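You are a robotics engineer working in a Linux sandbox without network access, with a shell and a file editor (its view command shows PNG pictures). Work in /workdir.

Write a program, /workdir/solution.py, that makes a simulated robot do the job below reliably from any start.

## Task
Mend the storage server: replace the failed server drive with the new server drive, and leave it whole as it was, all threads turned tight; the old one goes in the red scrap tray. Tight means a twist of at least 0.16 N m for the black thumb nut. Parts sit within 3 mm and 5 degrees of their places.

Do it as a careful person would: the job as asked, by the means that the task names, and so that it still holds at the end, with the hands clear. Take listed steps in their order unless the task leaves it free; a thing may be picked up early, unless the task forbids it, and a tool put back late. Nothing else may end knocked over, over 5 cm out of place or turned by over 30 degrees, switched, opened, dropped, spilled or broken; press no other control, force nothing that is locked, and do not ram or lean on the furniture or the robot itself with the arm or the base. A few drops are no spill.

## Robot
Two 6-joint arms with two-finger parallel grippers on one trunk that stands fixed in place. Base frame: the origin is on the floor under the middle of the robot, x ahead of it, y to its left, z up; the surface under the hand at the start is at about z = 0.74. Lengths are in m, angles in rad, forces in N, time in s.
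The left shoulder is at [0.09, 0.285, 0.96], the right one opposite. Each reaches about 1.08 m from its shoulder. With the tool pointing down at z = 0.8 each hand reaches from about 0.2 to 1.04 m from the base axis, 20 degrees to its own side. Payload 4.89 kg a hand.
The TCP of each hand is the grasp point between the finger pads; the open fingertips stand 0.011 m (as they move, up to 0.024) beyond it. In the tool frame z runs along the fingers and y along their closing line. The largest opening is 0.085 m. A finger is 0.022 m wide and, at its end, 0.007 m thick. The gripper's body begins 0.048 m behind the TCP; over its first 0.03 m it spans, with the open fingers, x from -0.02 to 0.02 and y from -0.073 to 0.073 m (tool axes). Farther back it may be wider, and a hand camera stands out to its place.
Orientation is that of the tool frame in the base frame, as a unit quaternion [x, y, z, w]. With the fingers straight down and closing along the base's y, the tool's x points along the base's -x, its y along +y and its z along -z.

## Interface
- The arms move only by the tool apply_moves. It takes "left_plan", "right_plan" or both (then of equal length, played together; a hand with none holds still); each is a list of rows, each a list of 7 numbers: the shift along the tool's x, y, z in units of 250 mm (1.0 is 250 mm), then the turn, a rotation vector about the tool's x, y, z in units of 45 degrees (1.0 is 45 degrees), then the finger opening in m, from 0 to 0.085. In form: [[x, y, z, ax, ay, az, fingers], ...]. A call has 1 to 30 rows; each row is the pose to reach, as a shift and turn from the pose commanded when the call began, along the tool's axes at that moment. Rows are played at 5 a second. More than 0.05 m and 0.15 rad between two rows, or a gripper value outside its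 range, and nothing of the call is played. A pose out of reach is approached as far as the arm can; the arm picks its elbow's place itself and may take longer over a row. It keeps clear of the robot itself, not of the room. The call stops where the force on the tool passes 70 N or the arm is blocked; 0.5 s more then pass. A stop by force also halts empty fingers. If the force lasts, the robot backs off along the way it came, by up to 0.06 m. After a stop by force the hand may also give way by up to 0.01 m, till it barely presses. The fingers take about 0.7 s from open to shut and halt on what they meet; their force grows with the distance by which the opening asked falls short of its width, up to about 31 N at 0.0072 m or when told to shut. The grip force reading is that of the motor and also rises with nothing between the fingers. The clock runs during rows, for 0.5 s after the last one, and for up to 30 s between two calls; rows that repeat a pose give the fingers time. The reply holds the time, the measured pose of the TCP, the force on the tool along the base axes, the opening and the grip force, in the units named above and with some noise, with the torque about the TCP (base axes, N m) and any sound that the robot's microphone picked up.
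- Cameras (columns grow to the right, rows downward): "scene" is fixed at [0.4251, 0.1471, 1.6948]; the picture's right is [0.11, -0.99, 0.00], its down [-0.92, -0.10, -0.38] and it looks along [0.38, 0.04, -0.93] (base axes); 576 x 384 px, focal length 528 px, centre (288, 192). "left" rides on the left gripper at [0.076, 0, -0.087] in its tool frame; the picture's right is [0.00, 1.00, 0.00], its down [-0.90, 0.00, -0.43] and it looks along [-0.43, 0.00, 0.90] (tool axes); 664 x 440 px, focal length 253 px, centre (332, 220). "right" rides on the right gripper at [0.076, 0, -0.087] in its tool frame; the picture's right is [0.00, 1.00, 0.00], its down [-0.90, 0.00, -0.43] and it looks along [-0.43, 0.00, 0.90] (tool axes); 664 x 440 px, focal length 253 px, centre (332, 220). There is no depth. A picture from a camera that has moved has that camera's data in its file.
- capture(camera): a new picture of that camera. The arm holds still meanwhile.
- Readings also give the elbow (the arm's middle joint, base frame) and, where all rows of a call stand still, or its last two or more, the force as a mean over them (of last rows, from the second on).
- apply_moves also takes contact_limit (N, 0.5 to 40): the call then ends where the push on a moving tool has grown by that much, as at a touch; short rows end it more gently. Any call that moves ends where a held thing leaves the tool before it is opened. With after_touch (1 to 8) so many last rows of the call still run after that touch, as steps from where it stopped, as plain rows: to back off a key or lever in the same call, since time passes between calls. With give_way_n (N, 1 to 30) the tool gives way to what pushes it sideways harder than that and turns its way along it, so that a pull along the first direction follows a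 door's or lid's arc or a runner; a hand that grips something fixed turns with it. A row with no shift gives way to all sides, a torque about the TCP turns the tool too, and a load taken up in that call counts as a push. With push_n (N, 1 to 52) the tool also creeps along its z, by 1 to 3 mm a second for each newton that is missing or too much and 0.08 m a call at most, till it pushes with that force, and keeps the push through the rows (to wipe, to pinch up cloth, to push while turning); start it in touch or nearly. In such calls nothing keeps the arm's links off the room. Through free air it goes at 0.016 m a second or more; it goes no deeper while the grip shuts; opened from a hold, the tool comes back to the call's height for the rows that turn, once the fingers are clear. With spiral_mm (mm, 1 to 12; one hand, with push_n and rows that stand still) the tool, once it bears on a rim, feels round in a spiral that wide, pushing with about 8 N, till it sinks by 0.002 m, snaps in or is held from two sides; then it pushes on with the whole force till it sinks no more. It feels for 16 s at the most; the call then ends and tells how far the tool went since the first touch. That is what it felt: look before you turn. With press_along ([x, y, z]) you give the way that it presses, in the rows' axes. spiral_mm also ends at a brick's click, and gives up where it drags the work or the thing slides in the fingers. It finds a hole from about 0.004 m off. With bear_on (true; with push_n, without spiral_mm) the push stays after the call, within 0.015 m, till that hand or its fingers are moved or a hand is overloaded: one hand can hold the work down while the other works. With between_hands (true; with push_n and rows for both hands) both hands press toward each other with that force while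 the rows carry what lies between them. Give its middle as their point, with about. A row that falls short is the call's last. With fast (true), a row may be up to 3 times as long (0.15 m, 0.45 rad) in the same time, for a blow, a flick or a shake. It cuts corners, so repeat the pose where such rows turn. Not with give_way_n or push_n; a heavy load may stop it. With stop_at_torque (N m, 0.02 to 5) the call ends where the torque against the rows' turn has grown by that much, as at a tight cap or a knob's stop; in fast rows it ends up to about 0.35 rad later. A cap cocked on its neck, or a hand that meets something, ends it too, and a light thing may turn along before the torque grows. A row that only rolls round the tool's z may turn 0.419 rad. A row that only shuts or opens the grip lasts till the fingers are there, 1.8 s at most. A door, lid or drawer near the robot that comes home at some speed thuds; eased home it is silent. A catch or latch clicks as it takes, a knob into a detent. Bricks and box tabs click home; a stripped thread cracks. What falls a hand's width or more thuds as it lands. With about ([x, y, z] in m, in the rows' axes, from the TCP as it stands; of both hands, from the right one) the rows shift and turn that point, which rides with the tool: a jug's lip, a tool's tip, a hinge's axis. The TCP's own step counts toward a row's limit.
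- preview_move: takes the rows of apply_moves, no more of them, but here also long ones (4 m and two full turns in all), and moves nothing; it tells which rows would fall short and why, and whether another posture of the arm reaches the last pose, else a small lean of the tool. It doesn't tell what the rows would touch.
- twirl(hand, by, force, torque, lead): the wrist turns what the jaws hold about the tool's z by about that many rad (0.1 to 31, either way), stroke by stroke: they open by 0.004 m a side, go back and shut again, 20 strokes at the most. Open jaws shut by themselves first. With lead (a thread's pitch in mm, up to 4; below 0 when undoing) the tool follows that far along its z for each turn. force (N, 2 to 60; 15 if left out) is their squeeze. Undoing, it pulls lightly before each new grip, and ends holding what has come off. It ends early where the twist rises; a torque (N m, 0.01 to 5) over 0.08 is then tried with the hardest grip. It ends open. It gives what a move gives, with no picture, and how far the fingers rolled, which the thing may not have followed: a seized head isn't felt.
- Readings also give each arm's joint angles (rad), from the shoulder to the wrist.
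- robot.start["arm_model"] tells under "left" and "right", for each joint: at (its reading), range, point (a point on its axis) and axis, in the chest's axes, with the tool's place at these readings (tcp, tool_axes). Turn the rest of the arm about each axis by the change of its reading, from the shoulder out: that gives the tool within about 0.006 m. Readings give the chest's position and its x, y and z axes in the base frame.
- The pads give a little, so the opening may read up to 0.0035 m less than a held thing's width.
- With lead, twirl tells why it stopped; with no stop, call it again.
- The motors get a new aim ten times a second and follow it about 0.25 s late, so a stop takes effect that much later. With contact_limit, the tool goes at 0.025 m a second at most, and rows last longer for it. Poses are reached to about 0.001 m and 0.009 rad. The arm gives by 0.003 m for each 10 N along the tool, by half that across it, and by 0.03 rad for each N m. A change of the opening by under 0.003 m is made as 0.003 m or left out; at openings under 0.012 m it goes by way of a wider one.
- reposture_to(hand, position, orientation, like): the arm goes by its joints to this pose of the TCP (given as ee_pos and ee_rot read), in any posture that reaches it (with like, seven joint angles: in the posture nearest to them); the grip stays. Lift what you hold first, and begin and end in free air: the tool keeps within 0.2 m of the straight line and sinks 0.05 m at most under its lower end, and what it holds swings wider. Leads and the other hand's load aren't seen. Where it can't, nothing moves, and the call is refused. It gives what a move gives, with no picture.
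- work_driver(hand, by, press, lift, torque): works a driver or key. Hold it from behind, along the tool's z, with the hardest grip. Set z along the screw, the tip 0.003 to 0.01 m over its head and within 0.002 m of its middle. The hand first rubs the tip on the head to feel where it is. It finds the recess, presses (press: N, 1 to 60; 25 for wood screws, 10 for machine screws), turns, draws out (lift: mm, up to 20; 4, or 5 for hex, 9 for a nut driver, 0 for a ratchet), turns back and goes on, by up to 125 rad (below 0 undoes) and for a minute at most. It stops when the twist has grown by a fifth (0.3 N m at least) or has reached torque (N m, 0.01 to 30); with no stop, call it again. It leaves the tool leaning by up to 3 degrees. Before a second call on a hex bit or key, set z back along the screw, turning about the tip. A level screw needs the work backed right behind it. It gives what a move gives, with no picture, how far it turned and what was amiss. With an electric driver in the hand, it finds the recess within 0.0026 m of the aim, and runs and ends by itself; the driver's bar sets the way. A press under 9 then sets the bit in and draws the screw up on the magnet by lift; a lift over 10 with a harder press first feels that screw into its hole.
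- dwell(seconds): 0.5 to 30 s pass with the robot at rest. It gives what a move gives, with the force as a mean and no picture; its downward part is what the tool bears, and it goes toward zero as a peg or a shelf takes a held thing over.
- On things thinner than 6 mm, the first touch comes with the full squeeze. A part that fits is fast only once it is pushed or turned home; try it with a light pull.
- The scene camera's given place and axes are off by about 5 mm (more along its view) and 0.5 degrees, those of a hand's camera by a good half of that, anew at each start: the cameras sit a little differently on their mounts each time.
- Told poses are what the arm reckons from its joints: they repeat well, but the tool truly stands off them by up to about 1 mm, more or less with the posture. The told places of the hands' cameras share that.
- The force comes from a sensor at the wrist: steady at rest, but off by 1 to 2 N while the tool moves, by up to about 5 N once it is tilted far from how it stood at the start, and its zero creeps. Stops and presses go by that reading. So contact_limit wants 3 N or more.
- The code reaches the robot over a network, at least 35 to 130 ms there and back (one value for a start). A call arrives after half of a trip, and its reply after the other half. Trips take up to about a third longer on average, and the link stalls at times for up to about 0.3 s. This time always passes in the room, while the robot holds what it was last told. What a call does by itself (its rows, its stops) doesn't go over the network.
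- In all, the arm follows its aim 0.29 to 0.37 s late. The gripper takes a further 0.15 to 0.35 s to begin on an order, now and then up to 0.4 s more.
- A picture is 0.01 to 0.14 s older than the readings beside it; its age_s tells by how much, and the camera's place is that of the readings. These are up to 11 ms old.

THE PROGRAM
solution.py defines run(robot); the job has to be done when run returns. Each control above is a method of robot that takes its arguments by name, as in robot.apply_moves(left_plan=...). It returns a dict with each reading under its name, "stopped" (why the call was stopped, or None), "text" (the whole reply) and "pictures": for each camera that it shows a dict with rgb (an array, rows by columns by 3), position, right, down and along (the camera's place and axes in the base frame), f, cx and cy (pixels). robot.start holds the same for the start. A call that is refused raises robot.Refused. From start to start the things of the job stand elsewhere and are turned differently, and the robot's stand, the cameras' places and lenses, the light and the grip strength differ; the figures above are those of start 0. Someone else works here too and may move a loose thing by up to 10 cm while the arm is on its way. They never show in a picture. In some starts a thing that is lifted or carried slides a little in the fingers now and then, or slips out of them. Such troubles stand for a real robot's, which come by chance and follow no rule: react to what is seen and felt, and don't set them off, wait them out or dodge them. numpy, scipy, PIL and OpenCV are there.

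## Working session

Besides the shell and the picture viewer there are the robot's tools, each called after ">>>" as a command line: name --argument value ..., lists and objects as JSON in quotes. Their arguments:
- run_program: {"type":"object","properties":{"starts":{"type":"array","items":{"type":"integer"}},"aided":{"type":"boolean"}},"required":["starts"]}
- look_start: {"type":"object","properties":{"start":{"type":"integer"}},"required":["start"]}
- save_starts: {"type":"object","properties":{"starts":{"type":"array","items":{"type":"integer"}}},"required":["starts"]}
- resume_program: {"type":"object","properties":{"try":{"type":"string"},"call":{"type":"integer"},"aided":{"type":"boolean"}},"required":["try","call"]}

Start 0 reads:
time: 0.0
left_ee_pos: [0.6508, 0.4136, 1.0901]
left_ee_rot: [0.0, 1.0, 0.0, 0.0]
left_contact_force: [-0.1, -0.4, -0.3]
left_wrist_torque: [0.06, -0.02, -0.01]
left_gripper_width: 0.0853
left_grip_force: 0.0
left_joint angles: [-0.218, 0.202, 0.0, 1.482, 1.684, 1.571, -0.218]
left_elbow: [0.145, 0.4321, 1.3762]
right_ee_pos: [0.5415, -0.1468, 1.0744]
right_ee_rot: [0.0, 1.0, 0.0, 0.0]
right_contact_force: [-0.1, 0.1, -0.1]
right_wrist_torque: [-0.01, 0.0, 0.0]
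right_gripper_width: 0.0853
right_grip_force: 0.0
right_joint angles: [0.272, 0.119, 0.0, 1.62, 1.74, 1.571, 0.272]
right_elbow: [0.1069, -0.3999, 1.382]
chest position: [-0.0001, -0.0001, 0.9601]
chest axes: [[1.0, 0.0, 0.0], [0.0, 1.0, 0.0], [0.0, 0.0, 1.0]]
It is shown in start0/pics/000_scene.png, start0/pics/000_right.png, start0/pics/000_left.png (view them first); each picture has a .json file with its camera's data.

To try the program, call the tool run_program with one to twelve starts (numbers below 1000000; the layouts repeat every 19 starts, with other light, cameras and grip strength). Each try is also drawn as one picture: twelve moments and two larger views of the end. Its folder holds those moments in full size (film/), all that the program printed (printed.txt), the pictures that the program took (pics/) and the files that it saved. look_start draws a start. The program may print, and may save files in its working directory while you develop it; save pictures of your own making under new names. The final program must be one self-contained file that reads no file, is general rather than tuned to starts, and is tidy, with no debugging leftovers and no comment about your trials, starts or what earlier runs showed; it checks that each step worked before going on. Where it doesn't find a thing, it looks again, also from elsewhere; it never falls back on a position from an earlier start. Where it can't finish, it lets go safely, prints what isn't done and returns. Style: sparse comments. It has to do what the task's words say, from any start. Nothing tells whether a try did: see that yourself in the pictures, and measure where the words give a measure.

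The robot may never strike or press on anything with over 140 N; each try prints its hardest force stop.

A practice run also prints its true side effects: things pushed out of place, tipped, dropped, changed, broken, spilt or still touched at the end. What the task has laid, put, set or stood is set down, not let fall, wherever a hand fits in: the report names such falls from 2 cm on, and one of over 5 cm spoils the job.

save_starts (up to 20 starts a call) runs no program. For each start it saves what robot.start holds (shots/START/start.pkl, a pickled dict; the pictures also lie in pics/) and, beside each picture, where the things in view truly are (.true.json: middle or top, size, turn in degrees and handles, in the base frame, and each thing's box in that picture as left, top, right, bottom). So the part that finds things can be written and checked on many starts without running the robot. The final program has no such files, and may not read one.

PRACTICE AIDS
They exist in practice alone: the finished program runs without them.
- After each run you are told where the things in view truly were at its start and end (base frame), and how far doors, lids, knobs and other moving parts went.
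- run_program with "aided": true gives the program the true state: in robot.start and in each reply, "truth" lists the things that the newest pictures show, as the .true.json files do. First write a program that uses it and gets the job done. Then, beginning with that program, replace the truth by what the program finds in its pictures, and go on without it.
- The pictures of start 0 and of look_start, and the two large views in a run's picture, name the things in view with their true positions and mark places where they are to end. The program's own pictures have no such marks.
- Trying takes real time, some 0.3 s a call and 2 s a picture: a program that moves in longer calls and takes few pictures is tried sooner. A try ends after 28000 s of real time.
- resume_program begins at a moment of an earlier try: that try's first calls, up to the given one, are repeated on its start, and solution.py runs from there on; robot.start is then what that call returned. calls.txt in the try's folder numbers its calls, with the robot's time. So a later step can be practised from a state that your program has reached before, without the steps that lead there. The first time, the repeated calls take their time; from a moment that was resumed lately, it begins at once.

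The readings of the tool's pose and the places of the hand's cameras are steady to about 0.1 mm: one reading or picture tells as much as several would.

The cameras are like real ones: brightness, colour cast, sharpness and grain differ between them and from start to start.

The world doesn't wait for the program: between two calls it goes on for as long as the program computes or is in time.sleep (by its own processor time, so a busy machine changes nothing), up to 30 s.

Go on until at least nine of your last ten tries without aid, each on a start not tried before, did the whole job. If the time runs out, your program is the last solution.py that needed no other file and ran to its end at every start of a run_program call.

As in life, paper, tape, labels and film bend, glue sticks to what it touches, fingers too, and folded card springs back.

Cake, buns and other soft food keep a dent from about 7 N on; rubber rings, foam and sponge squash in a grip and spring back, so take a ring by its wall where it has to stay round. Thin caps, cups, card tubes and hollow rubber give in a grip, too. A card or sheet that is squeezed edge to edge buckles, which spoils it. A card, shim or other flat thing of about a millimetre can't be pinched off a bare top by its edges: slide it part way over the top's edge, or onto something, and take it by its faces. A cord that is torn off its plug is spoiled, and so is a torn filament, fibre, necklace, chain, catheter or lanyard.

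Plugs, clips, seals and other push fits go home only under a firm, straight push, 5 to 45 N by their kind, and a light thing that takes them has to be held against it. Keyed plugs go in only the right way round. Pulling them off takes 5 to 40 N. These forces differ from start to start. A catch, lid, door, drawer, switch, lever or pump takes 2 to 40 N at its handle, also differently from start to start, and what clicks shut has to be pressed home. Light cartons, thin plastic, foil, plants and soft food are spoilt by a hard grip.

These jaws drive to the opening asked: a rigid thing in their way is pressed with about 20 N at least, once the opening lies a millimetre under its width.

```bash
cd /workdir; ls -laR . | head -60; for f in start0/pics/*.json; do echo $f; cat $f; echo; done
```

```text
.:
total 16
drwxr-xr-x  4 agent agent 4096 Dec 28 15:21 .
drwxr-xr-x 22 root  root  4096 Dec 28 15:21 ..
drwxr-xr-x  2 agent agent 4096 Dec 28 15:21 pics
drwxr-xr-x  3 agent agent 4096 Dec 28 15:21 start0

./pics:
total 8
drwxr-xr-x 2 agent agent 4096 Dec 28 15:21 .
drwxr-xr-x 4 agent agent 4096 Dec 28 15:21 ..

./start0:
total 12
drwxr-xr-x 3 agent agent 4096 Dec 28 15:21 .
drwxr-xr-x 4 agent agent 4096 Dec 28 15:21 ..
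drwxr-xr-x 2 agent agent 4096 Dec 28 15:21 pics

./start0/pics:
total 1316
drwxr-xr-x 2 agent agent   4096 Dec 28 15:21 .
drwxr-xr-x 3 agent agent   4096 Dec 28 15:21 ..
-rw-r--r-- 1 agent agent    192 Jan  1  1970 000_left.json
-rw-r--r-- 1 agent agent 487183 Jan  1  1970 000_left.png
-rw-r--r-- 1 agent agent    196 Jan  1  1970 000_right.json
-rw-r--r-- 1 agent agent 462653 Jan  1  1970 000_right.png
-rw-r--r-- 1 agent agent    197 Jan  1  1970 000_scene.json
-rw-r--r-- 1 agent agent 373640 Jan  1  1970 000_scene.png
start0/pics/000_left.json
{"position": [0.5735, 0.4144, 1.1776], "right": [-0.0011, 1.0, -0.0005], "down": [0.9019, 0.0013, 0.432], "along": [0.432, -0.0, -0.9019], "f": 253.3, "cx": 332.0, "cy": 220.0, "age_s": 0.027}
start0/pics/000_right.json
{"position": [0.4654, -0.148, 1.1607], "right": [-0.0008, 1.0, -0.0008], "down": [0.9019, 0.001, 0.4318], "along": [0.4318, -0.0004, -0.9019], "f": 253.3, "cx": 332.0, "cy": 220.0, "age_s": 0.032}
start0/pics/000_scene.json
{"position": [0.4251, 0.1471, 1.6948], "right": [0.1085, -0.9941, 0.0], "down": [-0.9205, -0.1005, -0.3776], "along": [0.3754, 0.041, -0.9259], "f": 527.5, "cx": 288.0, "cy": 192.0, "age_s": 0.093}
```

View /workdir/start0/pics/000_scene.png

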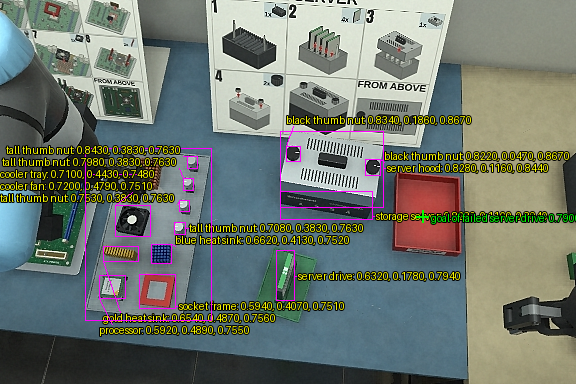

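View /workdir/start0/pics/000_right.png

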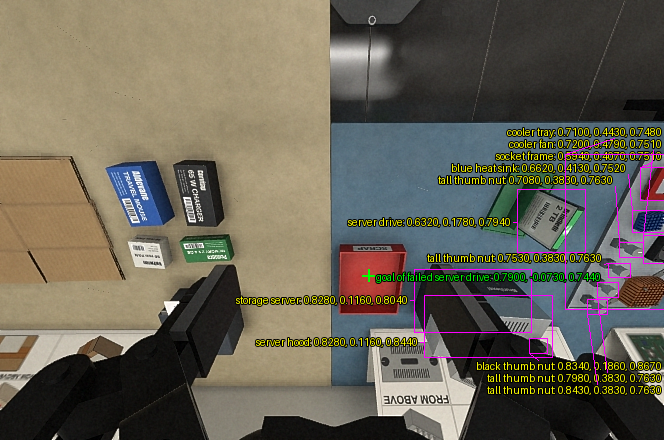

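View /workdir/start0/pics/000_left.png

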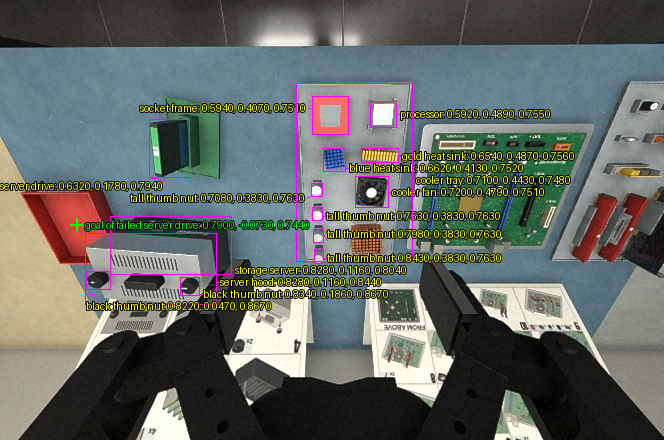

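>>> save_starts --starts '[0,1,2,3,4,5,6,7,8,9,10,11,12,13,14,15,16,17,18]'

```text
shots/0: start.pkl, pics/000_scene.true.json, pics/000_right.true.json, pics/000_left.true.json
shots/1: start.pkl, pics/000_scene.true.json, pics/000_right.true.json, pics/000_left.true.json
shots/2: start.pkl, pics/000_scene.true.json, pics/000_right.true.json, pics/000_left.true.json
shots/3: start.pkl, pics/000_scene.true.json, pics/000_right.true.json, pics/000_left.true.json
shots/4: start.pkl, pics/000_scene.true.json, pics/000_right.true.json, pics/000_left.true.json
shots/5: start.pkl, pics/000_scene.true.json, pics/000_right.true.json, pics/000_left.true.json
shots/6: start.pkl, pics/000_scene.true.json, pics/000_right.true.json, pics/000_left.true.json
shots/7: start.pkl, pics/000_scene.true.json, pics/000_right.true.json, pics/000_left.true.json
shots/8: start.pkl, pics/000_scene.true.json, pics/000_right.true.json, pics/000_left.true.json
shots/9: start.pkl, pics/000_scene.true.json, pics/000_right.true.json, pics/000_left.true.json
shots/10: start.pkl, pics/000_scene.true.json, pics/000_right.true.json, pics/000_left.true.json
shots/11: start.pkl, pics/000_scene.true.json, pics/000_right.true.json, pics/000_left.true.json
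shots/12: start.pkl, pics/000_scene.true.json, pics/000_right.true.json, pics/000_left.true.json
shots/13: start.pkl, pics/000_scene.true.json, pics/000_right.true.json, pics/000_left.true.json
shots/14: start.pkl, pics/000_scene.true.json, pics/000_right.true.json, pics/000_left.true.json
shots/15: start.pkl, pics/000_scene.true.json, pics/000_right.true.json, pics/000_left.true.json
shots/16: start.pkl, pics/000_scene.true.json, pics/000_right.true.json, pics/000_left.true.json
shots/17: start.pkl, pics/000_scene.true.json, pics/000_right.true.json, pics/000_left.true.json
shots/18: start.pkl, pics/000_scene.true.json, pics/000_right.true.json, pics/000_left.true.json
```

```bash
cd /workdir; ls -R shots | head -40; nproc; free -g; python3 -c "import numpy, scipy, cv2, PIL, sys; print(sys.version, numpy.__version__, scipy.__version__, cv2.__version__, PIL.__version__)"; pip list 2>/dev/null | head -50
```

```text
shots:
0
1
10
11
12
13
14
15
16
17
18
2
3
4
5
6
7
8
9

shots/0:
pics
start.pkl

shots/0/pics:
000_left.json
000_left.png
000_left.true.json
000_right.json
000_right.png
000_right.true.json
000_scene.json
000_scene.png
000_scene.true.json

shots/1:
pics
start.pkl

2
               total        used        free      shared  buff/cache   available
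Mem:               3           0           3           0           0           3
Swap:              0           0           0
3.13.15 (main, Aug  5 2026, 12:25:43) [GCC 15.3.0] 2.3.5 1.16.1 4.12.0 12.3.0
```

```bash
cd /workdir; cat shots/0/pics/000_scene.true.json; echo; python3 -c "
import pickle
d=pickle.load(open('shots/0/start.pkl','rb'))
for k,v in d.items():
    if k=='pictures':
        for c,p in v.items(): print(c,{a:(b if a!='rgb' else b.shape) for a,b in p.items()})
    else: print(k,':',repr(v))
"
```

```text
{"time_s": 0.0, "things": [{"name": "storage server", "centre": [0.828, 0.116, 0.804], "size": [0.168, 0.1, 0.128], "yaw": -95.0, "tilt": 0, "foot_top_z": [0.74, 0.868], "box": [280, 191, 372, 219]}, {"name": "server hood", "centre": [0.828, 0.116, 0.844], "size": [0.168, 0.1, 0.068], "yaw": -95.0, "tilt": 0, "foot_top_z": [0.81, 0.878], "box": [280, 131, 383, 207]}, {"name": "server drive", "centre": [0.632, 0.178, 0.794], "size": [0.01, 0.07, 0.1], "yaw": -101.0, "tilt": 0, "foot_top_z": [0.744, 0.844], "box": [276, 250, 294, 300]}, {"name": "black thumb nut", "centre": [0.834, 0.186, 0.867], "size": [0.024, 0.024, 0.018], "yaw": -95.0, "tilt": 0, "foot_top_z": [0.858, 0.876], "box": [286, 146, 300, 161]}, {"name": "black thumb nut", "centre": [0.822, 0.047, 0.867], "size": [0.024, 0.024, 0.018], "yaw": -95.0, "tilt": 0, "foot_top_z": [0.858, 0.876], "box": [365, 159, 380, 175]}, {"name": "red scrap tray", "top": [0.79, -0.073, 0.744], "size": [0.11, 0.14], "yaw": -90.0}, {"name": "tall thumb nut", "centre": [0.708, 0.383, 0.763], "size": [0.017, 0.017, 0.038], "yaw": 90.0, "tilt": 0, "foot_top_z": [0.744, 0.782], "box": [174, 222, 185, 234]}, {"name": "tall thumb nut", "centre": [0.753, 0.383, 0.763], "size": [0.017, 0.017, 0.038], "yaw": 90.0, "tilt":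 0, "foot_top_z": [0.744, 0.782], "box": [179, 200, 189, 211]}, {"name": "blue heat sink", "centre": [0.662, 0.413, 0.752], "size": [0.032, 0.032, 0.016], "yaw": -82.0, "tilt": 0, "foot_top_z": [0.744, 0.76], "box": [151, 244, 171, 263]}, {"name": "gold heat sink", "centre": [0.654, 0.487, 0.756], "size": [0.056, 0.014, 0.024], "yaw": -94.0, "tilt": 0, "foot_top_z": [0.744, 0.768], "box": [103, 246, 138, 261]}, {"name": "socket frame", "centre": [0.594, 0.407, 0.751], "size": [0.055, 0.055, 0.007], "yaw": -90.0, "tilt": 0, "foot_top_z": [0.748, 0.755], "box": [139, 274, 175, 308]}, {"name": "processor", "centre": [0.592, 0.489, 0.755], "size": [0.038, 0.038, 0.005], "yaw": 0.0, "tilt": 0, "foot_top_z": [0.753, 0.758], "box": [99, 275, 125, 298]}, {"name": "cooler fan", "centre": [0.72, 0.479, 0.751], "size": [0.05, 0.05, 0.015], "yaw": -95.0, "tilt": 0, "foot_top_z": [0.744, 0.759], "box": [115, 205, 150, 236]}, {"name": "cooler tray", "centre": [0.71, 0.443, 0.748], "size": [0.176, 0.324, 0.016], "yaw": -90.0, "tilt": 0, "foot_top_z": [0.74, 0.756], "box": [85, 148, 211, 320]}, {"name": "tall thumb nut", "centre": [0.798, 0.383, 0.763], "size": [0.017, 0.017, 0.038], "yaw": 90.0, "tilt": 0, "foot_top_z": [0.744, 0.782], "box": [183, 178, 193, 190]}, {"name": "tall thumb nut", "centre": [0.843, 0.383, 0.763], "size": [0.017, 0.017, 0.038], "yaw": 90.0, "tilt": 0, "foot_top_z": [0.744, 0.782], "box": [187, 156, 197, 168]}]}
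stopped : None
text : 'time: 0.0\nleft_ee_pos: [0.6508, 0.4136, 1.0901]\nleft_ee_rot: [0.0, 1.0, 0.0, 0.0]\nleft_contact_force: [-0.1, -0.4, -0.3]\nleft_wrist_torque: [0.06, -0.02, -0.01]\nleft_gripper_width: 0.0853\nleft_grip_force: 0.0\nleft_joint angles: [-0.218, 0.202, 0.0, 1.482, 1.684, 1.571, -0.218]\nleft_elbow: [0.145, 0.4321, 1.3762]\nright_ee_pos: [0.5415, -0.1468, 1.0744]\nright_ee_rot: [0.0, 1.0, 0.0, 0.0]\nright_contact_force: [-0.1, 0.1, -0.1]\nright_wrist_torque: [-0.01, 0.0, 0.0]\nright_gripper_width: 0.0853\nright_grip_force: 0.0\nright_joint angles: [0.272, 0.119, 0.0, 1.62, 1.74, 1.571, 0.272]\nright_elbow: [0.1069, -0.3999, 1.382]\nchest position: [-0.0001, -0.0001, 0.9601]\nchest axes: [[1.0, 0.0, 0.0], [0.0, 1.0, 0.0], [0.0, 0.0, 1.0]]'
time : 0.0
left_ee_pos : [0.6508, 0.4136, 1.0901]
left_ee_rot : [0.0, 1.0, 0.0, 0.0]
left_contact_force : [-0.1, -0.4, -0.3]
left_wrist_torque : [0.06, -0.02, -0.01]
left_gripper_width : 0.0853
left_grip_force : 0.0
left_joint angles : [-0.218, 0.202, 0.0, 1.482, 1.684, 1.571, -0.218]
left_elbow : [0.145, 0.4321, 1.3762]
right_ee_pos : [0.5415, -0.1468, 1.0744]
right_ee_rot : [0.0, 1.0, 0.0, 0.0]
right_contact_force : [-0.1, 0.1, -0.1]
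right_wrist_torque : [-0.01, 0.0, 0.0]
right_gripper_width : 0.0853
right_grip_force : 0.0
right_joint angles : [0.272, 0.119, 0.0, 1.62, 1.74, 1.571, 0.272]
right_elbow : [0.1069, -0.3999, 1.382]
chest position : [-0.0001, -0.0001, 0.9601]
chest axes : [[1.0, 0.0, 0.0], [0.0, 1.0, 0.0], [0.0, 0.0, 1.0]]
scene {'position': array([0.4251, 0.1471, 1.6948]), 'right': array([ 0.1085, -0.9941,  0.    ]), 'down': array([-0.9205, -0.1005, -0.3776]), 'along': array([ 0.3754,  0.041 , -0.9259]), 'f': 527.5, 'cx': 288.0, 'cy': 192.0, 'age_s': 0.093, 'rgb': (384, 576, 3)}
right {'position': array([ 0.4654, -0.148 ,  1.1607]), 'right': array([-8.e-04,  1.e+00, -8.e-04]), 'down': array([0.9019, 0.001 , 0.4318]), 'along': array([ 4.318e-01, -4.000e-04, -9.019e-01]), 'f': 253.3, 'cx': 332.0, 'cy': 220.0, 'age_s': 0.032, 'rgb': (440, 664, 3)}
left {'position': array([0.5735, 0.4144, 1.1776]), 'right': array([-1.1e-03,  1.0e+00, -5.0e-04]), 'down': array([0.9019, 0.0013, 0.432 ]), 'along': array([ 0.432 , -0.    , -0.9019]), 'f': 253.3, 'cx': 332.0, 'cy': 220.0, 'age_s': 0.027, 'rgb': (440, 664, 3)}
arm_model : {'left': {'at': [-0.21782, 0.20316, 0.00017, 1.48091, 1.68477, 1.5708, -0.21799], 'range': [[-2.96706, 2.96706], [-1.65806, 1.95477], [0.0, 0.0], [0.03491, 2.86234], [-1.15192, 4.76475], [-2.96706, 2.96706], [-3.05433, 3.05433]], 'point': [[0.06, 0.42, 0.0], [0.0898, 0.2853, 0.0], [0.0898, 0.2853, 0.0], [0.1452, 0.4317, 0.4163], [0.5255, 0.5158, 0.372], [0.5529, 0.3918, 0.372], [0.6506, 0.4135, 0.272]], 'axis': [[0.0, 0.0, -1.0], [-0.2161, 0.9764, 0.0], [0.0, 0.0, 0.0], [-0.2161, 0.9764, 0.0], [0.2161, -0.9764, 0.0], [0.9764, 0.2161, 0.0007], [-0.0007, -0.0002, 1.0]], 'slides': [False, False, False, False, False, False, False], 'tcp': [0.6507, 0.4135, 0.13], 'tool_axes': [[-1.0, 0.0002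, -0.0007], [0.0002, 1.0, 0.0002], [0.0007, 0.0002, -1.0]]}, 'right': {'at': [0.27175, 0.11886, 0.0, 1.62019, 1.73974, 1.57132, 0.27175], 'range': [[-2.96706, 2.96706], [-1.65806, 1.95477], [0.0, 0.0], [0.03491, 2.86234], [-1.15192, 4.76475], [-2.96706, 2.96706], [-3.05433, 3.05433]], 'point': [[0.06, -0.42, 0.0], [0.023, -0.2871, 0.0], [0.023, -0.2871, 0.0], [0.1067, -0.3997, 0.422], [0.4789, -0.296, 0.3563], [0.4449, -0.1737, 0.3563], [0.5413, -0.1469, 0.2564]], 'axis': [[0.0, 0.0, 1.0], [-0.2684, 0.9633, 0.0], [0.0, 0.0, 0.0], [-0.2684, 0.9633, 0.0], [0.2684, -0.9633, 0.0], [-0.9633, -0.2684, -0.0007], [0.0008, -0.0003, -1.0]], 'slides': [False, False, False, False, False, False, False], 'tcp': [0.5414, -0.1469, 0.1144], 'tool_axes': [[-1.0, 0.0001, -0.0008], [0.0001, 1.0, -0.0003], [0.0008, -0.0003, -1.0]]}}
```

```bash
cd /workdir; mkdir -p tmp; python3 -c "
from PIL import Image
import pickle
ims=[Image.fromarray(pickle.load(open(f'shots/{i}/start.pkl','rb'))['pictures']['scene']['rgb']) for i in range(19)]
print([i.size for i in ims])
for k in range(0,19,9):
    W=Image.new('RGB',(576*3,384*3))
    for j,im in enumerate(ims[k:k+9]): W.paste(im,((j%3)*576,(j//3)*384))
    W.save(f'tmp/m{k}.png')
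ims[0].resize((1728,1152),Image.LANCZOS).save('tmp/s0.png')
"
```

```text
[(576, 384), (576, 384), (576, 384), (576, 384), (576, 384), (576, 384), (576, 384), (576, 384), (576, 384), (576, 384), (576, 384), (576, 384), (576, 384), (576, 384), (576, 384), (576, 384), (576, 384), (576, 384), (576, 384)]
```

View /workdir/tmp/s0.png

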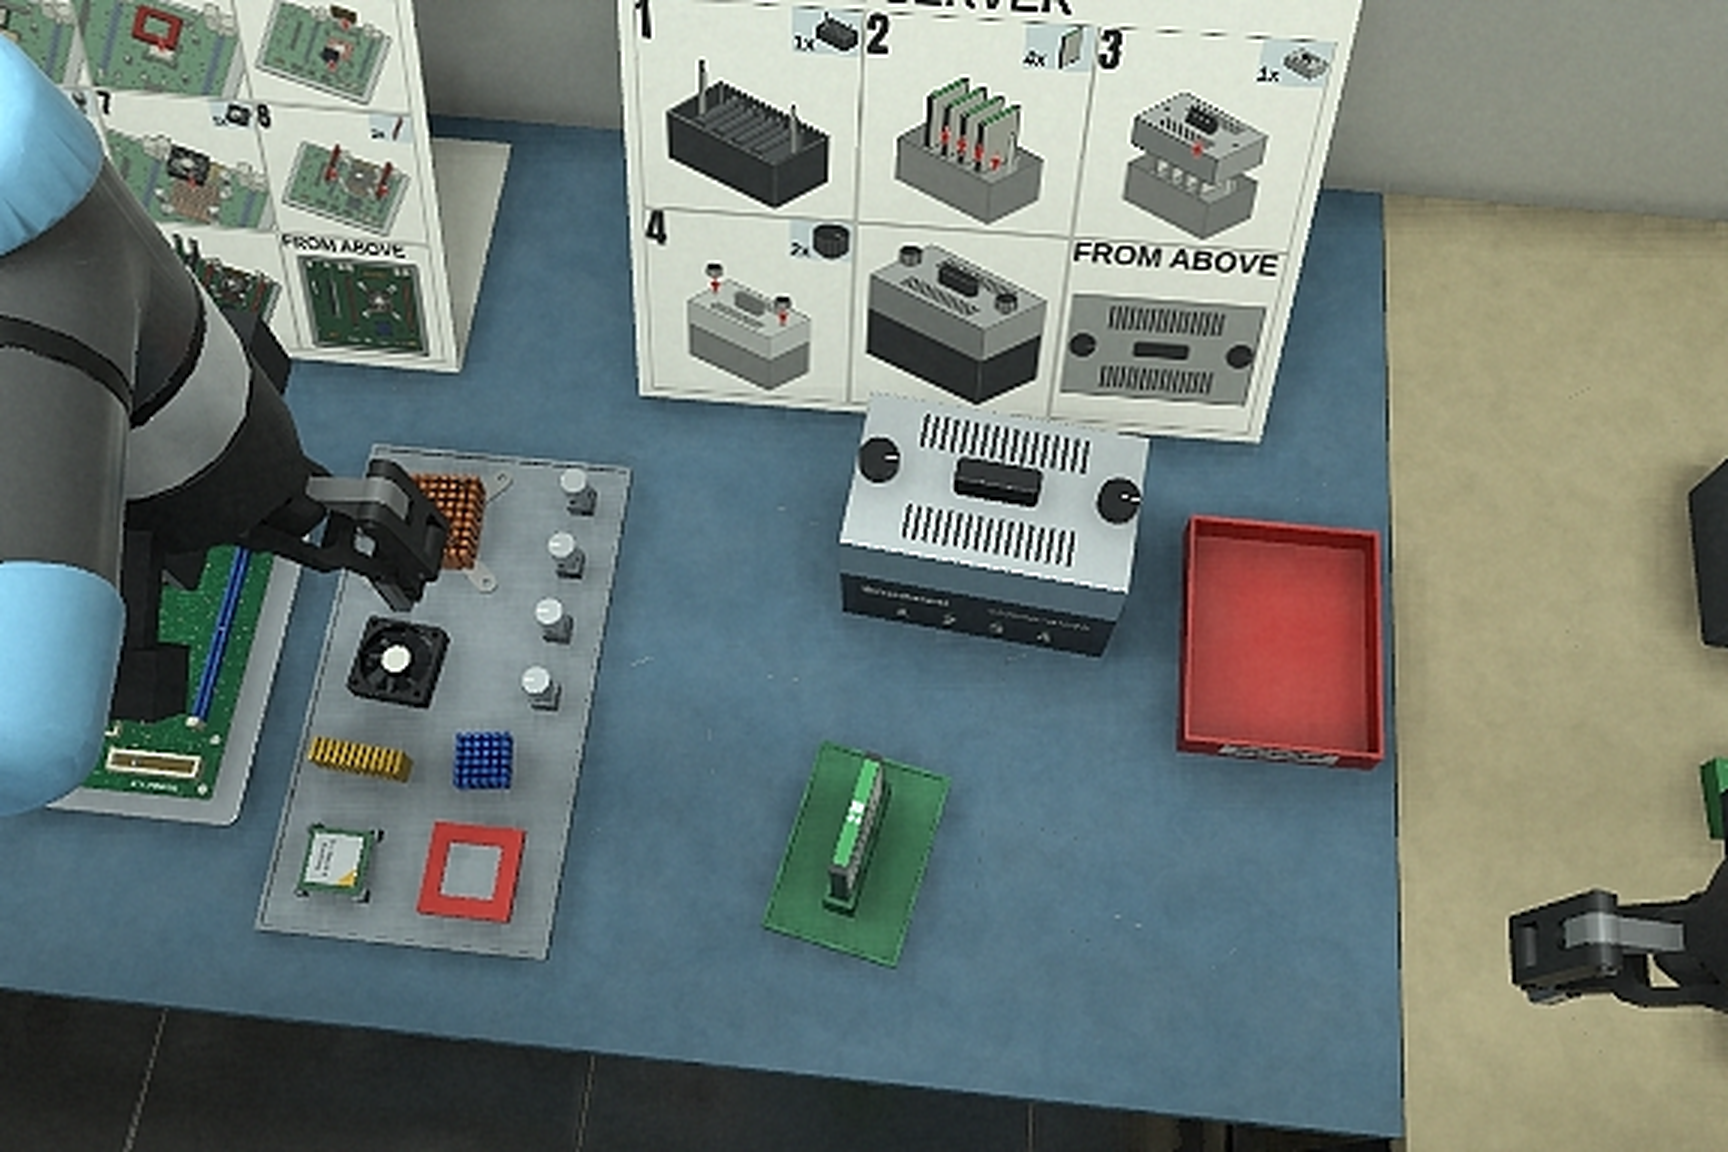

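View /workdir/tmp/m0.png

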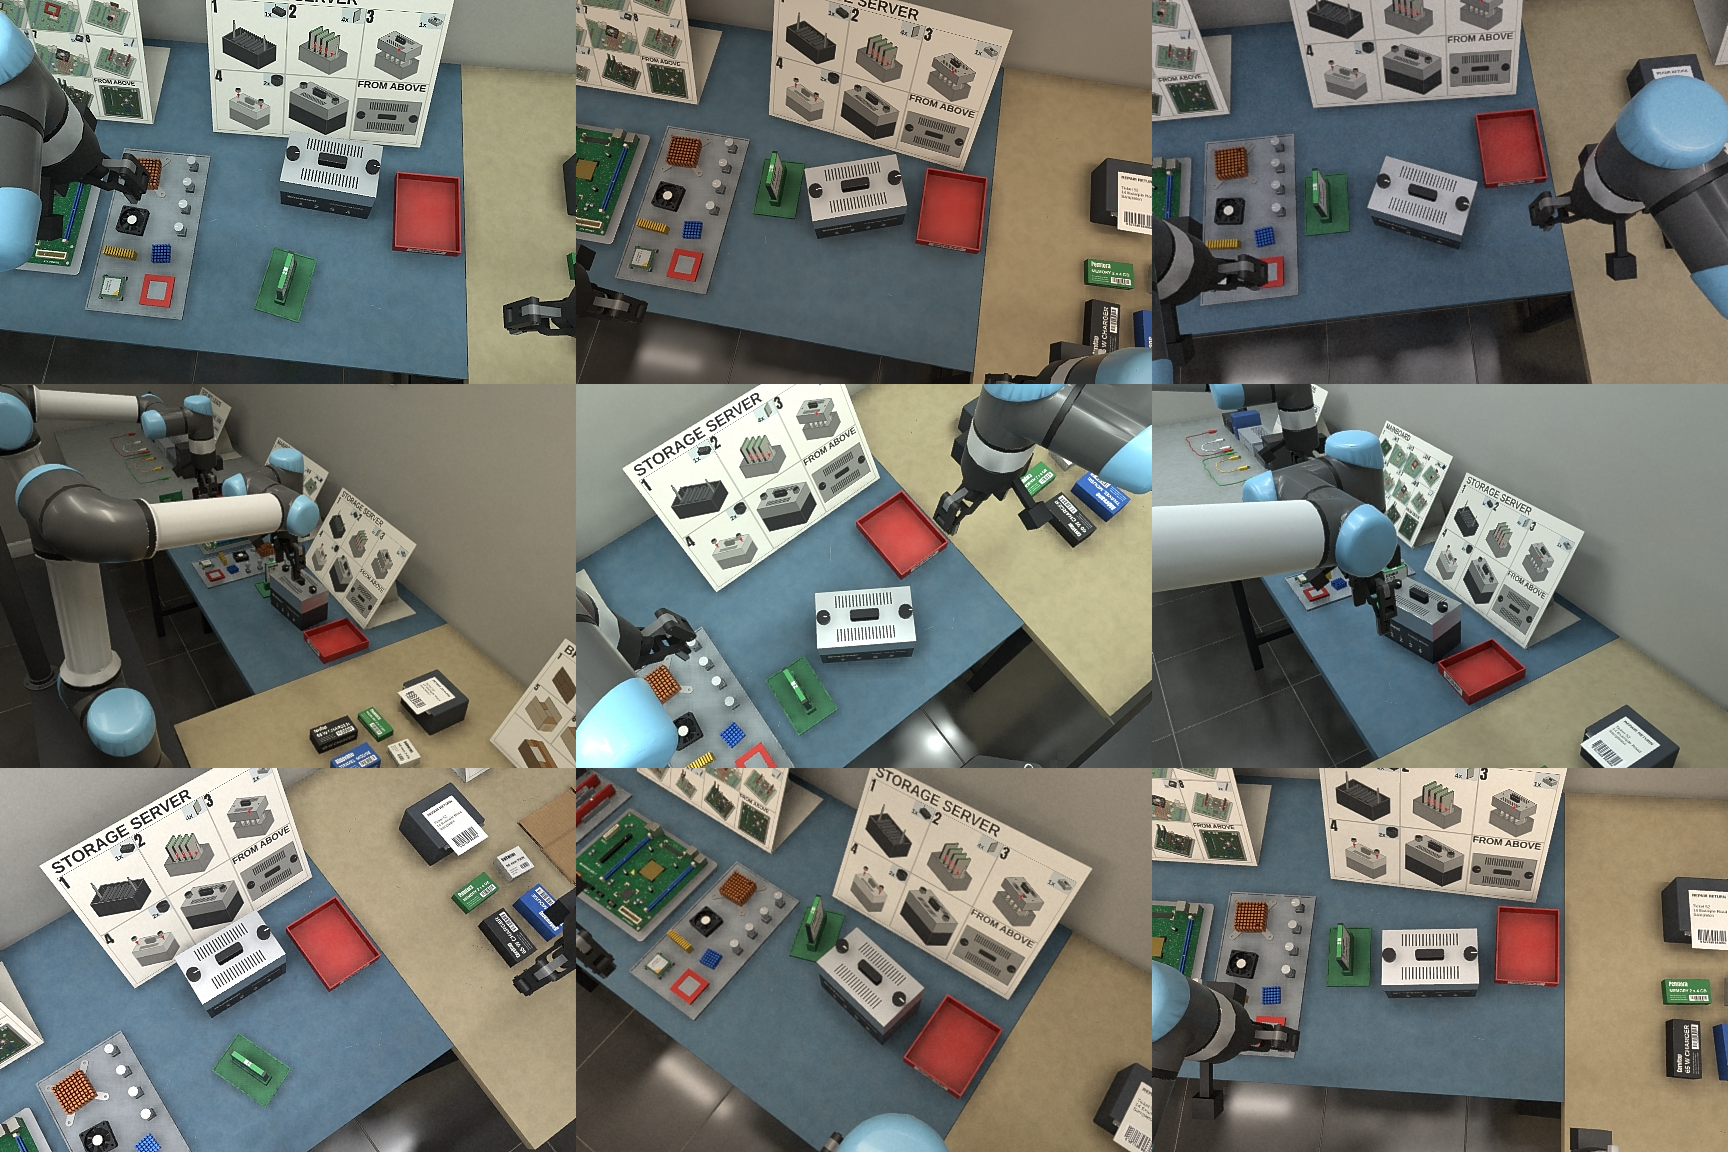

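View /workdir/tmp/m9.png

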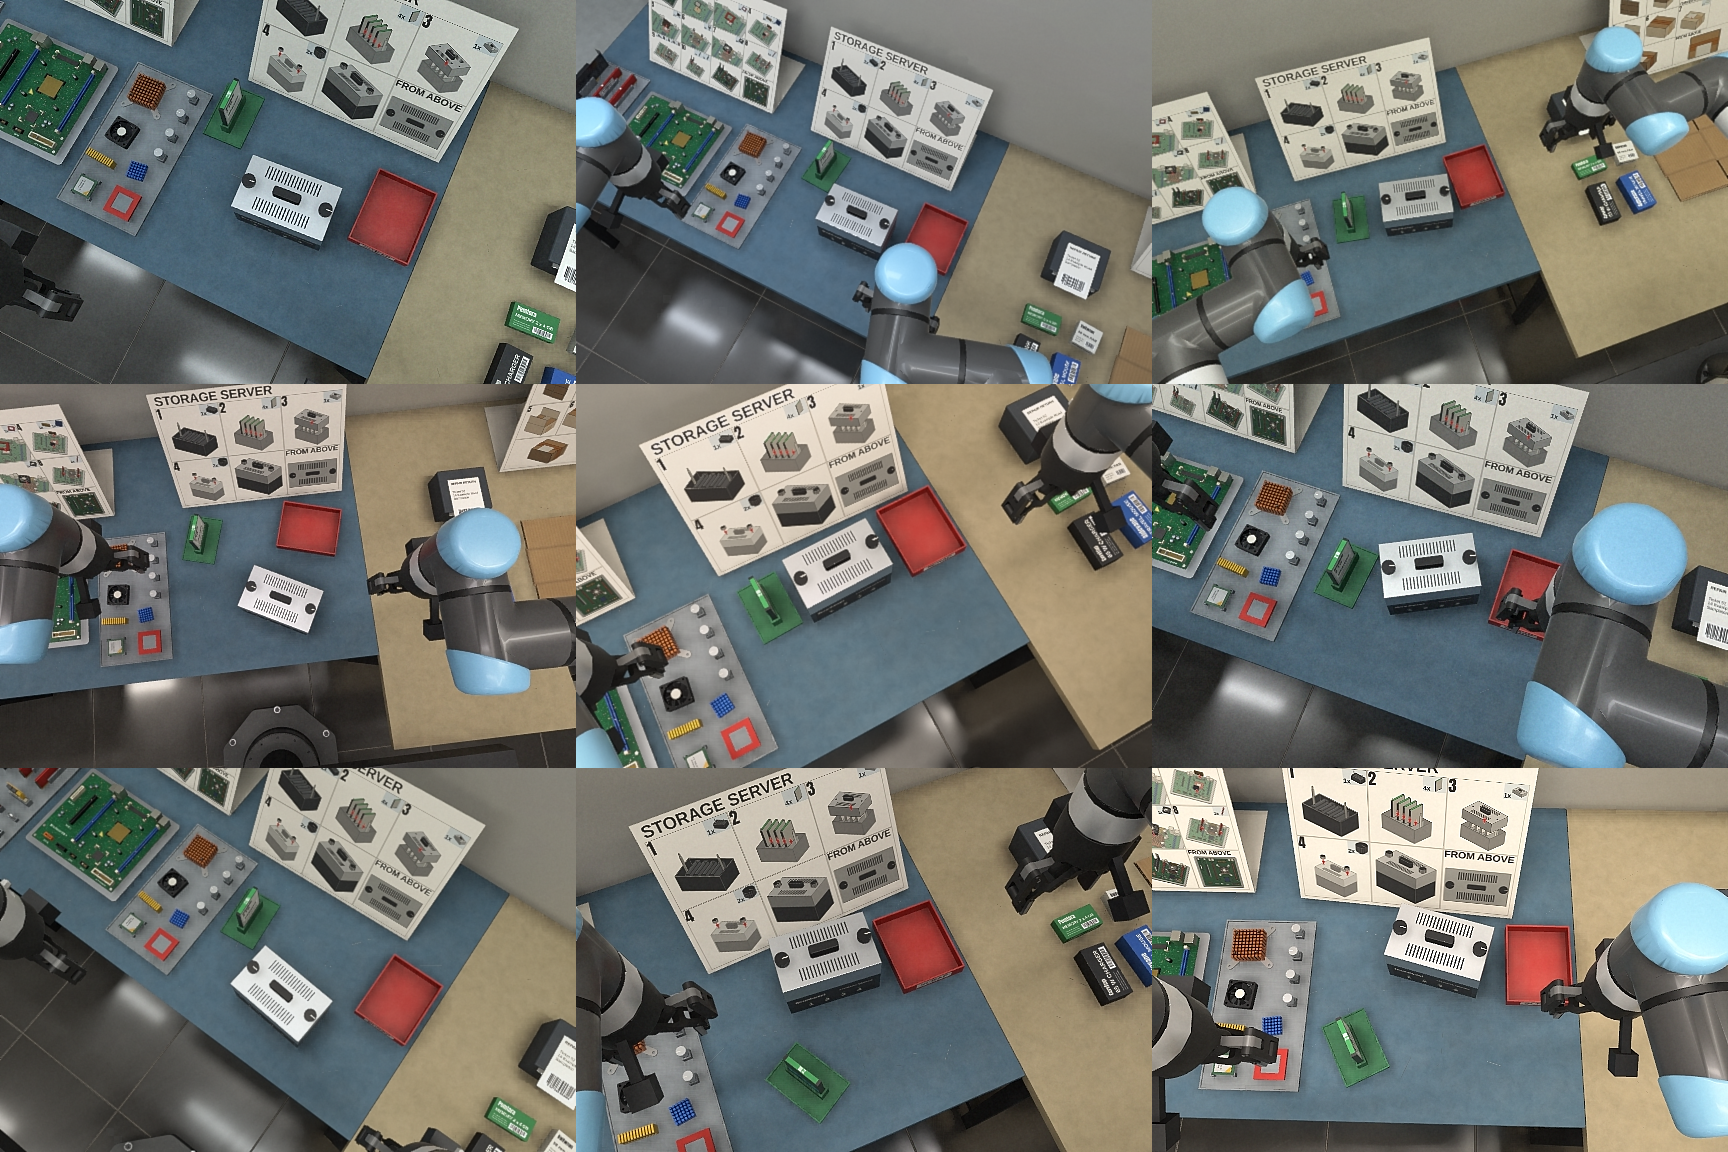

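```bash
cd /workdir; python3 -c "
import pickle,json,glob
for i in range(19):
    d=pickle.load(open(f'shots/{i}/start.pkl','rb'))
    T={}
    for c in ['scene','left','right']:
        for t in json.load(open(f'shots/{i}/pics/000_{c}.true.json'))['things']:
            T[(t['name'],tuple(t.get('centre',t.get('top'))))]=t
    print(i,'L',d['left_ee_pos'],d['left_ee_rot'],'R',d['right_ee_pos'],d['right_ee_rot'],'chest',d['chest position'],'cam',d['pictures']['scene']['position'],d['pictures']['scene']['f'],d['pictures']['left']['f'],d['pictures']['right']['f'])
    print('    ',' | '.join(f\"{n[-12:]} {p} {t.get('yaw')}\" for (n,p),t in T.items() if n in('storage server','server drive','red scrap tray','cooler tray','failed server drive','new server drive')))
    if i==0: print(set(n for n,p in T))
"
```

```text
0 L [0.6508, 0.4136, 1.0901] [0.0, 1.0, 0.0, 0.0] R [0.5415, -0.1468, 1.0744] [0.0, 1.0, 0.0, 0.0] chest [-0.0001, -0.0001, 0.9601] cam [0.4251 0.1471 1.6948] 527.5 253.3 253.3
     orage server (0.828, 0.116, 0.804) -95.0 | server drive (0.632, 0.178, 0.794) -101.0 | d scrap tray (0.79, -0.073, 0.744) -90.0 | cooler tray (0.71, 0.443, 0.748) -90.0
{'blue heat sink', 'socket frame', 'cooler fan', 'black thumb nut', 'red scrap tray', 'cooler tray', 'tall thumb nut', 'gold heat sink', 'storage server', 'processor', 'server drive', 'server hood'}
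1 L [0.5233, 0.3328, 1.056] [0.0, 1.0, 0.001, 0.001] R [0.5155, -0.2196, 1.0428] [0.0, 1.0, 0.001, 0.0] chest [0.0001, 0.0, 0.9599] cam [ 0.4856 -0.0039  1.72  ] 527.5 253.3 253.3
     orage server (0.816, 0.063, 0.804) -70.0 | server drive (0.829, 0.221, 0.794) -87.0 | d scrap tray (0.84, -0.123, 0.744) -90.0 | cooler tray (0.76, 0.393, 0.748) -90.0
2 L [0.519, 0.3755, 1.0659] [0.0, 1.0, 0.0, 0.0] R [0.5539, -0.0873, 1.0659] [0.001, 1.0, 0.0, 0.0] chest [0.0002, -0.0, 0.9601] cam [0.3972 0.1205 1.717 ] 525.3 253.3 253.3
     orage server (0.678, 0.11, 0.804) -113.0 | server drive (0.718, 0.297, 0.794) -90.0 | d scrap tray (0.79, -0.073, 0.744) -90.0 | cooler tray (0.71, 0.443, 0.748) -90.0 | d scrap tray (0.79, -0.073, 0.754) -90.0
3 L [0.4852, 0.2792, 1.0639] [0.0, 1.0, 0.0, -0.001] R [0.5336, -0.1716, 1.0552] [0.0, 1.0, 0.0, 0.0] chest [0.0001, -0.0001, 0.9601] cam [ 0.0386 -1.1565  1.7872] 527.5 253.3 253.3
     orage server (0.662, 0.008, 0.804) -82.0 | server drive (0.655, 0.161, 0.794) -93.0 | d scrap tray (0.69, -0.173, 0.744) -90.0 | d scrap tray (0.69, -0.173, 0.754) -90.0 | cooler tray (0.61, 0.343, 0.748) -90.0
4 L [0.5923, 0.3513, 1.1343] [-0.001, 1.0, 0.0, 0.0] R [0.5471, -0.1212, 1.0658] [0.0, 1.0, 0.0, 0.0] chest [0.0002, 0.0001, 0.96] cam [0.3439 0.2242 1.7327] 527.5 253.3 253.3
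     orage server (0.569, 0.062, 0.804) -123.0 | server drive (0.548, 0.225, 0.794) -93.0 | d scrap tray (0.69, -0.123, 0.744) -90.0 | d scrap tray (0.69, -0.123, 0.754) -90.0 | cooler tray (0.61, 0.393, 0.748) -90.0
5 L [0.6568, 0.268, 1.062] [0.0, 1.0, 0.0, 0.0] R [0.5845, -0.1983, 1.0335] [0.0, 1.0, 0.0, 0.0] chest [0.0001, -0.0001, 0.96] cam [ 0.3107 -0.8574  1.5669] 527.5 253.3 253.3
     orage server (0.789, 0.004, 0.804) -73.0 | server drive (0.813, 0.17, 0.794) -92.0 | d scrap tray (0.84, -0.173, 0.744) -90.0 | cooler tray (0.76, 0.343, 0.748) -90.0
6 L [0.5438, 0.3317, 1.0458] [0.0, 1.0, 0.0, 0.0] R [0.5278, -0.188, 1.0992] [0.0, 1.0, 0.001, 0.0] chest [0.0002, -0.0001, 0.9599] cam [0.5424 0.1868 1.7253] 527.5 253.3 253.3
     orage server (0.846, 0.117, 0.804) -91.0 | server drive (0.674, 0.191, 0.794) -68.0 | d scrap tray (0.79, -0.073, 0.744) -90.0 | cooler tray (0.71, 0.443, 0.748) -90.0
7 L [0.5552, 0.3468, 1.1358] [0.0, 1.0, 0.0, 0.0] R [0.5504, -0.1031, 1.0754] [0.0, 1.0, -0.001, -0.001] chest [-0.0002, 0.0, 0.96] cam [ 0.5231 -0.0956  1.6975] 527.5 253.3 253.3
     orage server (0.83, 0.108, 0.804) -100.0 | server drive (0.882, 0.276, 0.794) -70.0 | d scrap tray (0.84, -0.073, 0.744) -90.0 | d scrap tray (0.84, -0.073, 0.754) -90.0 | cooler tray (0.76, 0.443, 0.748) -90.0
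8 L [0.6454, 0.1794, 1.0451] [-0.001, 1.0, 0.0, 0.0] R [0.513, -0.2251, 1.0912] [0.0, 1.0, 0.001, 0.0] chest [0.0001, -0.0, 0.96] cam [ 0.5754 -0.0846  1.7364] 527.5 253.3 253.3
     orage server (0.829, -0.04, 0.804) -85.0 | server drive (0.851, 0.124, 0.794) -86.0 | d scrap tray (0.89, -0.223, 0.744) -90.0 | cooler tray (0.81, 0.293, 0.748) -90.0
9 L [0.5402, 0.1518, 1.1282] [-0.002, 1.0, 0.002, 0.002] R [0.5277, -0.1886, 1.0444] [0.0, 1.0, 0.0, 0.0] chest [-0.0001, -0.0001, 0.9602] cam [ 0.6212 -0.1334  1.743 ] 527.5 253.3 253.3
     orage server (0.816, -0.036, 0.804) -86.0 | server drive (0.95, 0.146, 0.794) -88.0 | d scrap tray (0.89, -0.223, 0.744) -90.0
10 L [0.5427, 0.3543, 1.0993] [0.0, 1.0, 0.001, 0.0] R [0.5462, -0.1264, 1.0927] [0.0, 1.0, 0.001, 0.001] chest [0.0001, -0.0001, 0.96] cam [ 0.3555 -0.1601  2.0162] 527.5 253.3 253.3
     orage server (0.775, 0.062, 0.804) -88.0 | server drive (0.899, 0.217, 0.794) -94.0 | d scrap tray (0.84, -0.123, 0.744) -90.0 | cooler tray (0.76, 0.393, 0.748) -90.0
11 L [0.5178, 0.3699, 1.1255] [0.001, 1.0, 0.0, 0.0] R [0.6063, -0.2111, 1.1053] [0.0, 1.0, -0.001, -0.001] chest [-0.0, 0.0, 0.9599] cam [0.2217 0.2014 2.0182] 527.5 253.3 253.3
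     orage server (0.69, 0.099, 0.804) -100.0 | server drive (0.733, 0.267, 0.794) -99.0 | d scrap tray (0.74, -0.073, 0.744) -90.0 | d scrap tray (0.74, -0.073, 0.754) -90.0
12 L [0.6057, 0.2082, 1.061] [0.0, 1.0, -0.001, -0.001] R [0.5176, -0.2922, 1.0688] [0.0, 1.0, 0.0, 0.0] chest [0.0001, -0.0, 0.9601] cam [ 0.4225 -0.0766  1.757 ] 409.7 253.3 253.3
     orage server (0.55, -0.074, 0.804) -117.0 | server drive (0.741, 0.111, 0.794) -105.0 | d scrap tray (0.735, -0.166, 0.744) -16.0 | cooler tray (0.61, 0.293, 0.748) -90.0
13 L [0.6379, 0.4045, 1.0494] [0.0, 1.0, 0.0, 0.0] R [0.5991, -0.2095, 1.0615] [0.001, 1.0, 0.001, 0.0] chest [0.0001, -0.0001, 0.96] cam [0.4248 0.1557 1.732 ] 527.5 253.3 253.3
     orage server (0.724, 0.065, 0.804) -89.0 | server drive (0.742, 0.211, 0.794) -88.0 | d scrap tray (0.74, -0.123, 0.744) -90.0 | cooler tray (0.66, 0.393, 0.748) -90.0
14 L [0.5241, 0.1997, 1.1301] [0.0, 1.0, 0.0, 0.001] R [0.5366, -0.2919, 1.0844] [0.0, 1.0, 0.0, 0.0] chest [0.0001, -0.0002, 0.9599] cam [ 0.3546 -0.2021  1.72  ] 527.5 253.3 253.3
     orage server (0.651, -0.085, 0.804) -63.0 | server drive (0.619, 0.078, 0.794) -94.0 | d scrap tray (0.69, -0.273, 0.744) -90.0 | d scrap tray (0.69, -0.273, 0.754) -90.0 | cooler tray (0.61, 0.243, 0.748) -90.0
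15 L [0.5068, 0.2376, 1.0813] [-0.003, 1.0, -0.001, -0.001] R [0.5644, -0.326, 1.0465] [0.0, 1.0, -0.001, 0.0] chest [-0.0, -0.0002, 0.9601] cam [ 0.5466 -0.1523  1.7479] 485.4 253.3 253.3
     orage server (0.693, -0.029, 0.804) -95.0 | server drive (0.806, 0.14, 0.794) -84.0 | d scrap tray (0.84, -0.223, 0.744) -90.0 | cooler tray (0.76, 0.293, 0.748) -90.0 | d scrap tray (0.84, -0.223, 0.754) -90.0
16 L [0.622, 0.1836, 1.0722] [0.001, 1.0, 0.0, 0.0] R [0.6132, -0.3146, 1.092] [-0.001, 1.0, -0.001, -0.002] chest [0.0001, 0.0001, 0.9601] cam [0.3953 0.0389 1.6568] 527.5 253.3 253.3
     orage server (0.751, -0.047, 0.804) -94.0 | server drive (0.582, 0.054, 0.794) -59.0 | d scrap tray (0.74, -0.223, 0.744) -90.0 | cooler tray (0.66, 0.293, 0.748) -90.0
17 L [0.5051, 0.243, 1.125] [0.0, 1.0, 0.0, 0.0] R [0.5877, -0.1906, 1.0316] [0.0, 1.0, 0.0, 0.001] chest [0.0001, -0.0002, 0.96] cam [ 4.2790e-01 -9.0000e-04  1.6945e+00] 527.5 253.3 253.3
     orage server (0.745, 0.012, 0.804) -105.0 | server drive (0.58, 0.161, 0.794) -63.0 | d scrap tray (0.74, -0.173, 0.744) -90.0 | d scrap tray (0.74, -0.173, 0.754) -90.0
18 L [0.6648, 0.3661, 1.0598] [0.0, 1.0, 0.0, 0.0] R [0.5432, -0.1376, 1.0308] [0.0, 1.0, 0.0, 0.0] chest [-0.0001, -0.0002, 0.9601] cam [0.438  0.1529 1.7505] 485.1 253.3 253.3
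     orage server (0.69, 0.053, 0.804) -32.0 | server drive (0.613, 0.225, 0.794) -92.0 | d scrap tray (0.74, -0.123, 0.744) -90.0 | cooler tray (0.66, 0.393, 0.748) -90.0
```

>>> look_start --start 3

```text
time: 0.0
left_ee_pos: [0.4852, 0.2792, 1.0639]
left_ee_rot: [0.0, 1.0, 0.0, -0.001]
left_contact_force: [0.0, 0.2, 0.0]
left_wrist_torque: [-0.02, 0.0, -0.02]
left_gripper_width: 0.0853
left_grip_force: 0.1
left_joint angles: [0.016, -0.134, 0.0, 1.897, 1.761, 1.571, 0.014]
left_elbow: [0.003, 0.4138, 1.3811]
right_ee_pos: [0.5336, -0.1716, 1.0552]
right_ee_rot: [0.0, 1.0, 0.0, 0.0]
right_contact_force: [0.1, 0.1, -0.3]
right_wrist_torque: [-0.01, 0.01, 0.0]
right_gripper_width: 0.0853
right_grip_force: 0.0
right_joint angles: [0.229, 0.082, 0.0, 1.71, 1.792, 1.571, 0.229]
right_elbow: [0.093, -0.4052, 1.3842]
chest position: [0.0001, -0.0001, 0.9601]
chest axes: [[1.0, 0.0, 0.0], [0.0, 1.0, 0.0], [0.0, 0.0, 1.0]]
pictures: runs/002_start3/pics/000_scene.png, runs/002_start3/pics/000_right.png, runs/002_start3/pics/000_left.png
```

```bash
cd /workdir; mkdir -p dev; cat > dev/lib0.py <<'EOF'
import numpy as np, pickle
from scipy.spatial.transform import Rotation as Rot

def down(yaw, lean=0.0):
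    """Tool pointing down; yaw 0 closes along base y with the camera toward the robot."""
    return (Rot.from_euler('z', yaw) * Rot.from_euler('y', np.pi - lean)).as_matrix()

class Arm:
    def __init__(s, robot, hand):
        s.robot, s.hand, s.grip = robot, hand, 0.085
        s.take(robot.start)
    def take(s, r):
        s.r = r
        s.p = np.array(r[s.hand + '_ee_pos'], float)
        s.R = Rot.from_quat(r[s.hand + '_ee_rot']).as_matrix()
        s.f = np.array(r[s.hand + '_contact_force'], float)
        s.w = r[s.hand + '_gripper_width']
        return r
    def rows(s, p, R, step=0.04, turn=0.14):
        d = s.R.T @ (np.asarray(p) - s.p)
        w = Rot.from_matrix(s.R.T @ R).as_rotvec()
        n = max(1, int(np.ceil(max(np.linalg.norm(d) / step, np.linalg.norm(w) / turn))))
        return [list(d * k / n / 0.25) + list(w * k / n / (np.pi / 4)) + [s.grip] for k in range(1, n + 1)]
    def play(s, rows, **kw):
        rows = [[float(v) for v in r] for r in rows]
        return s.take(s.robot.apply_moves(**{s.hand + '_plan': rows}, **kw))
    def go(s, p, R=None, step=0.04, hold=0, **kw):
        R = s.R if R is None else R
        while True:
            rows = s.rows(p, R, step)
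            rows += [rows[-1]] * hold
            r = s.play(rows[:30], **kw)
            if len(rows) <= 30 or r['stopped']:
                return r
    def jaws(s, w, n=2):
        s.grip = w
        return s.play([[0, 0, 0, 0, 0, 0, w]] * n)
    def look(s):
        r = s.take(s.robot.capture(camera=s.hand))
        return r['pictures'][s.hand]
    def show(s, tag=''):
        r = s.r
        print(tag, 't', r['time'], 'p', s.p, 'F', s.f, 'T', r[s.hand + '_wrist_torque'], 'w', s.w, 'g', r[s.hand + '_grip_force'], 'stop', r['stopped'])
        extra = [l for l in r['text'].split('\n') if not l.startswith(('left_', 'right_', 'chest', 'time'))]
        if extra: print('    ', extra)

def things(r, name):
    return [t for t in r.get('truth', []) if t['name'] == name]
EOF
cat > dev/e1.py <<'EOF'
def run(robot):
    np.set_printoptions(precision=4, suppress=True)
    print(dir(robot))
    print(robot.start['truth'])
    L = Arm(robot, 'left')
    S = things(robot.start, 'server hood')[0]
    c = np.array(S['centre']); yaw = np.radians(S['yaw'] + 90)
    D = things(robot.start, 'server drive')[0]
    r = L.go([c[0] - 0.02, c[1], 1.0], down(yaw)); L.show('over'); print(r.keys(), r['pictures'].keys()); print(r['text'])
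    L.look()
    L.go([c[0], c[1], 0.92], down(yaw)); L.show('low'); L.look()
    L.go([c[0], c[1], 0.92], down(yaw + np.pi / 2)); L.show('low90'); L.look()
    L.go([c[0] - 0.06, c[1], 0.95], down(yaw)); L.show('front')
    L.go([c[0] - 0.10, c[1], 0.90], down(yaw, 0.3)); L.show('front'); L.look()
    d = np.array(D['centre']); dy = np.radians(D['yaw'] + 90)
    L.go([d[0], d[1], 0.92], down(dy)); L.show('drive')
    L.go([d[0], d[1], 0.87], down(dy)); L.show('drive'); L.look()
    L.go([d[0], d[1] + 0.07, 0.87], down(dy)); L.show('drive'); L.look()
    L.go([d[0], d[1] - 0.07, 0.87], down(dy)); L.show('drive'); L.look()
    L.go([d[0], d[1] + 0.03, 0.87], down(dy - np.pi / 2)); L.show('drive'); L.look()
    print(L.r['truth'])
EOF
cat dev/lib0.py dev/e1.py > solution.py
```

```text
(no output)
```

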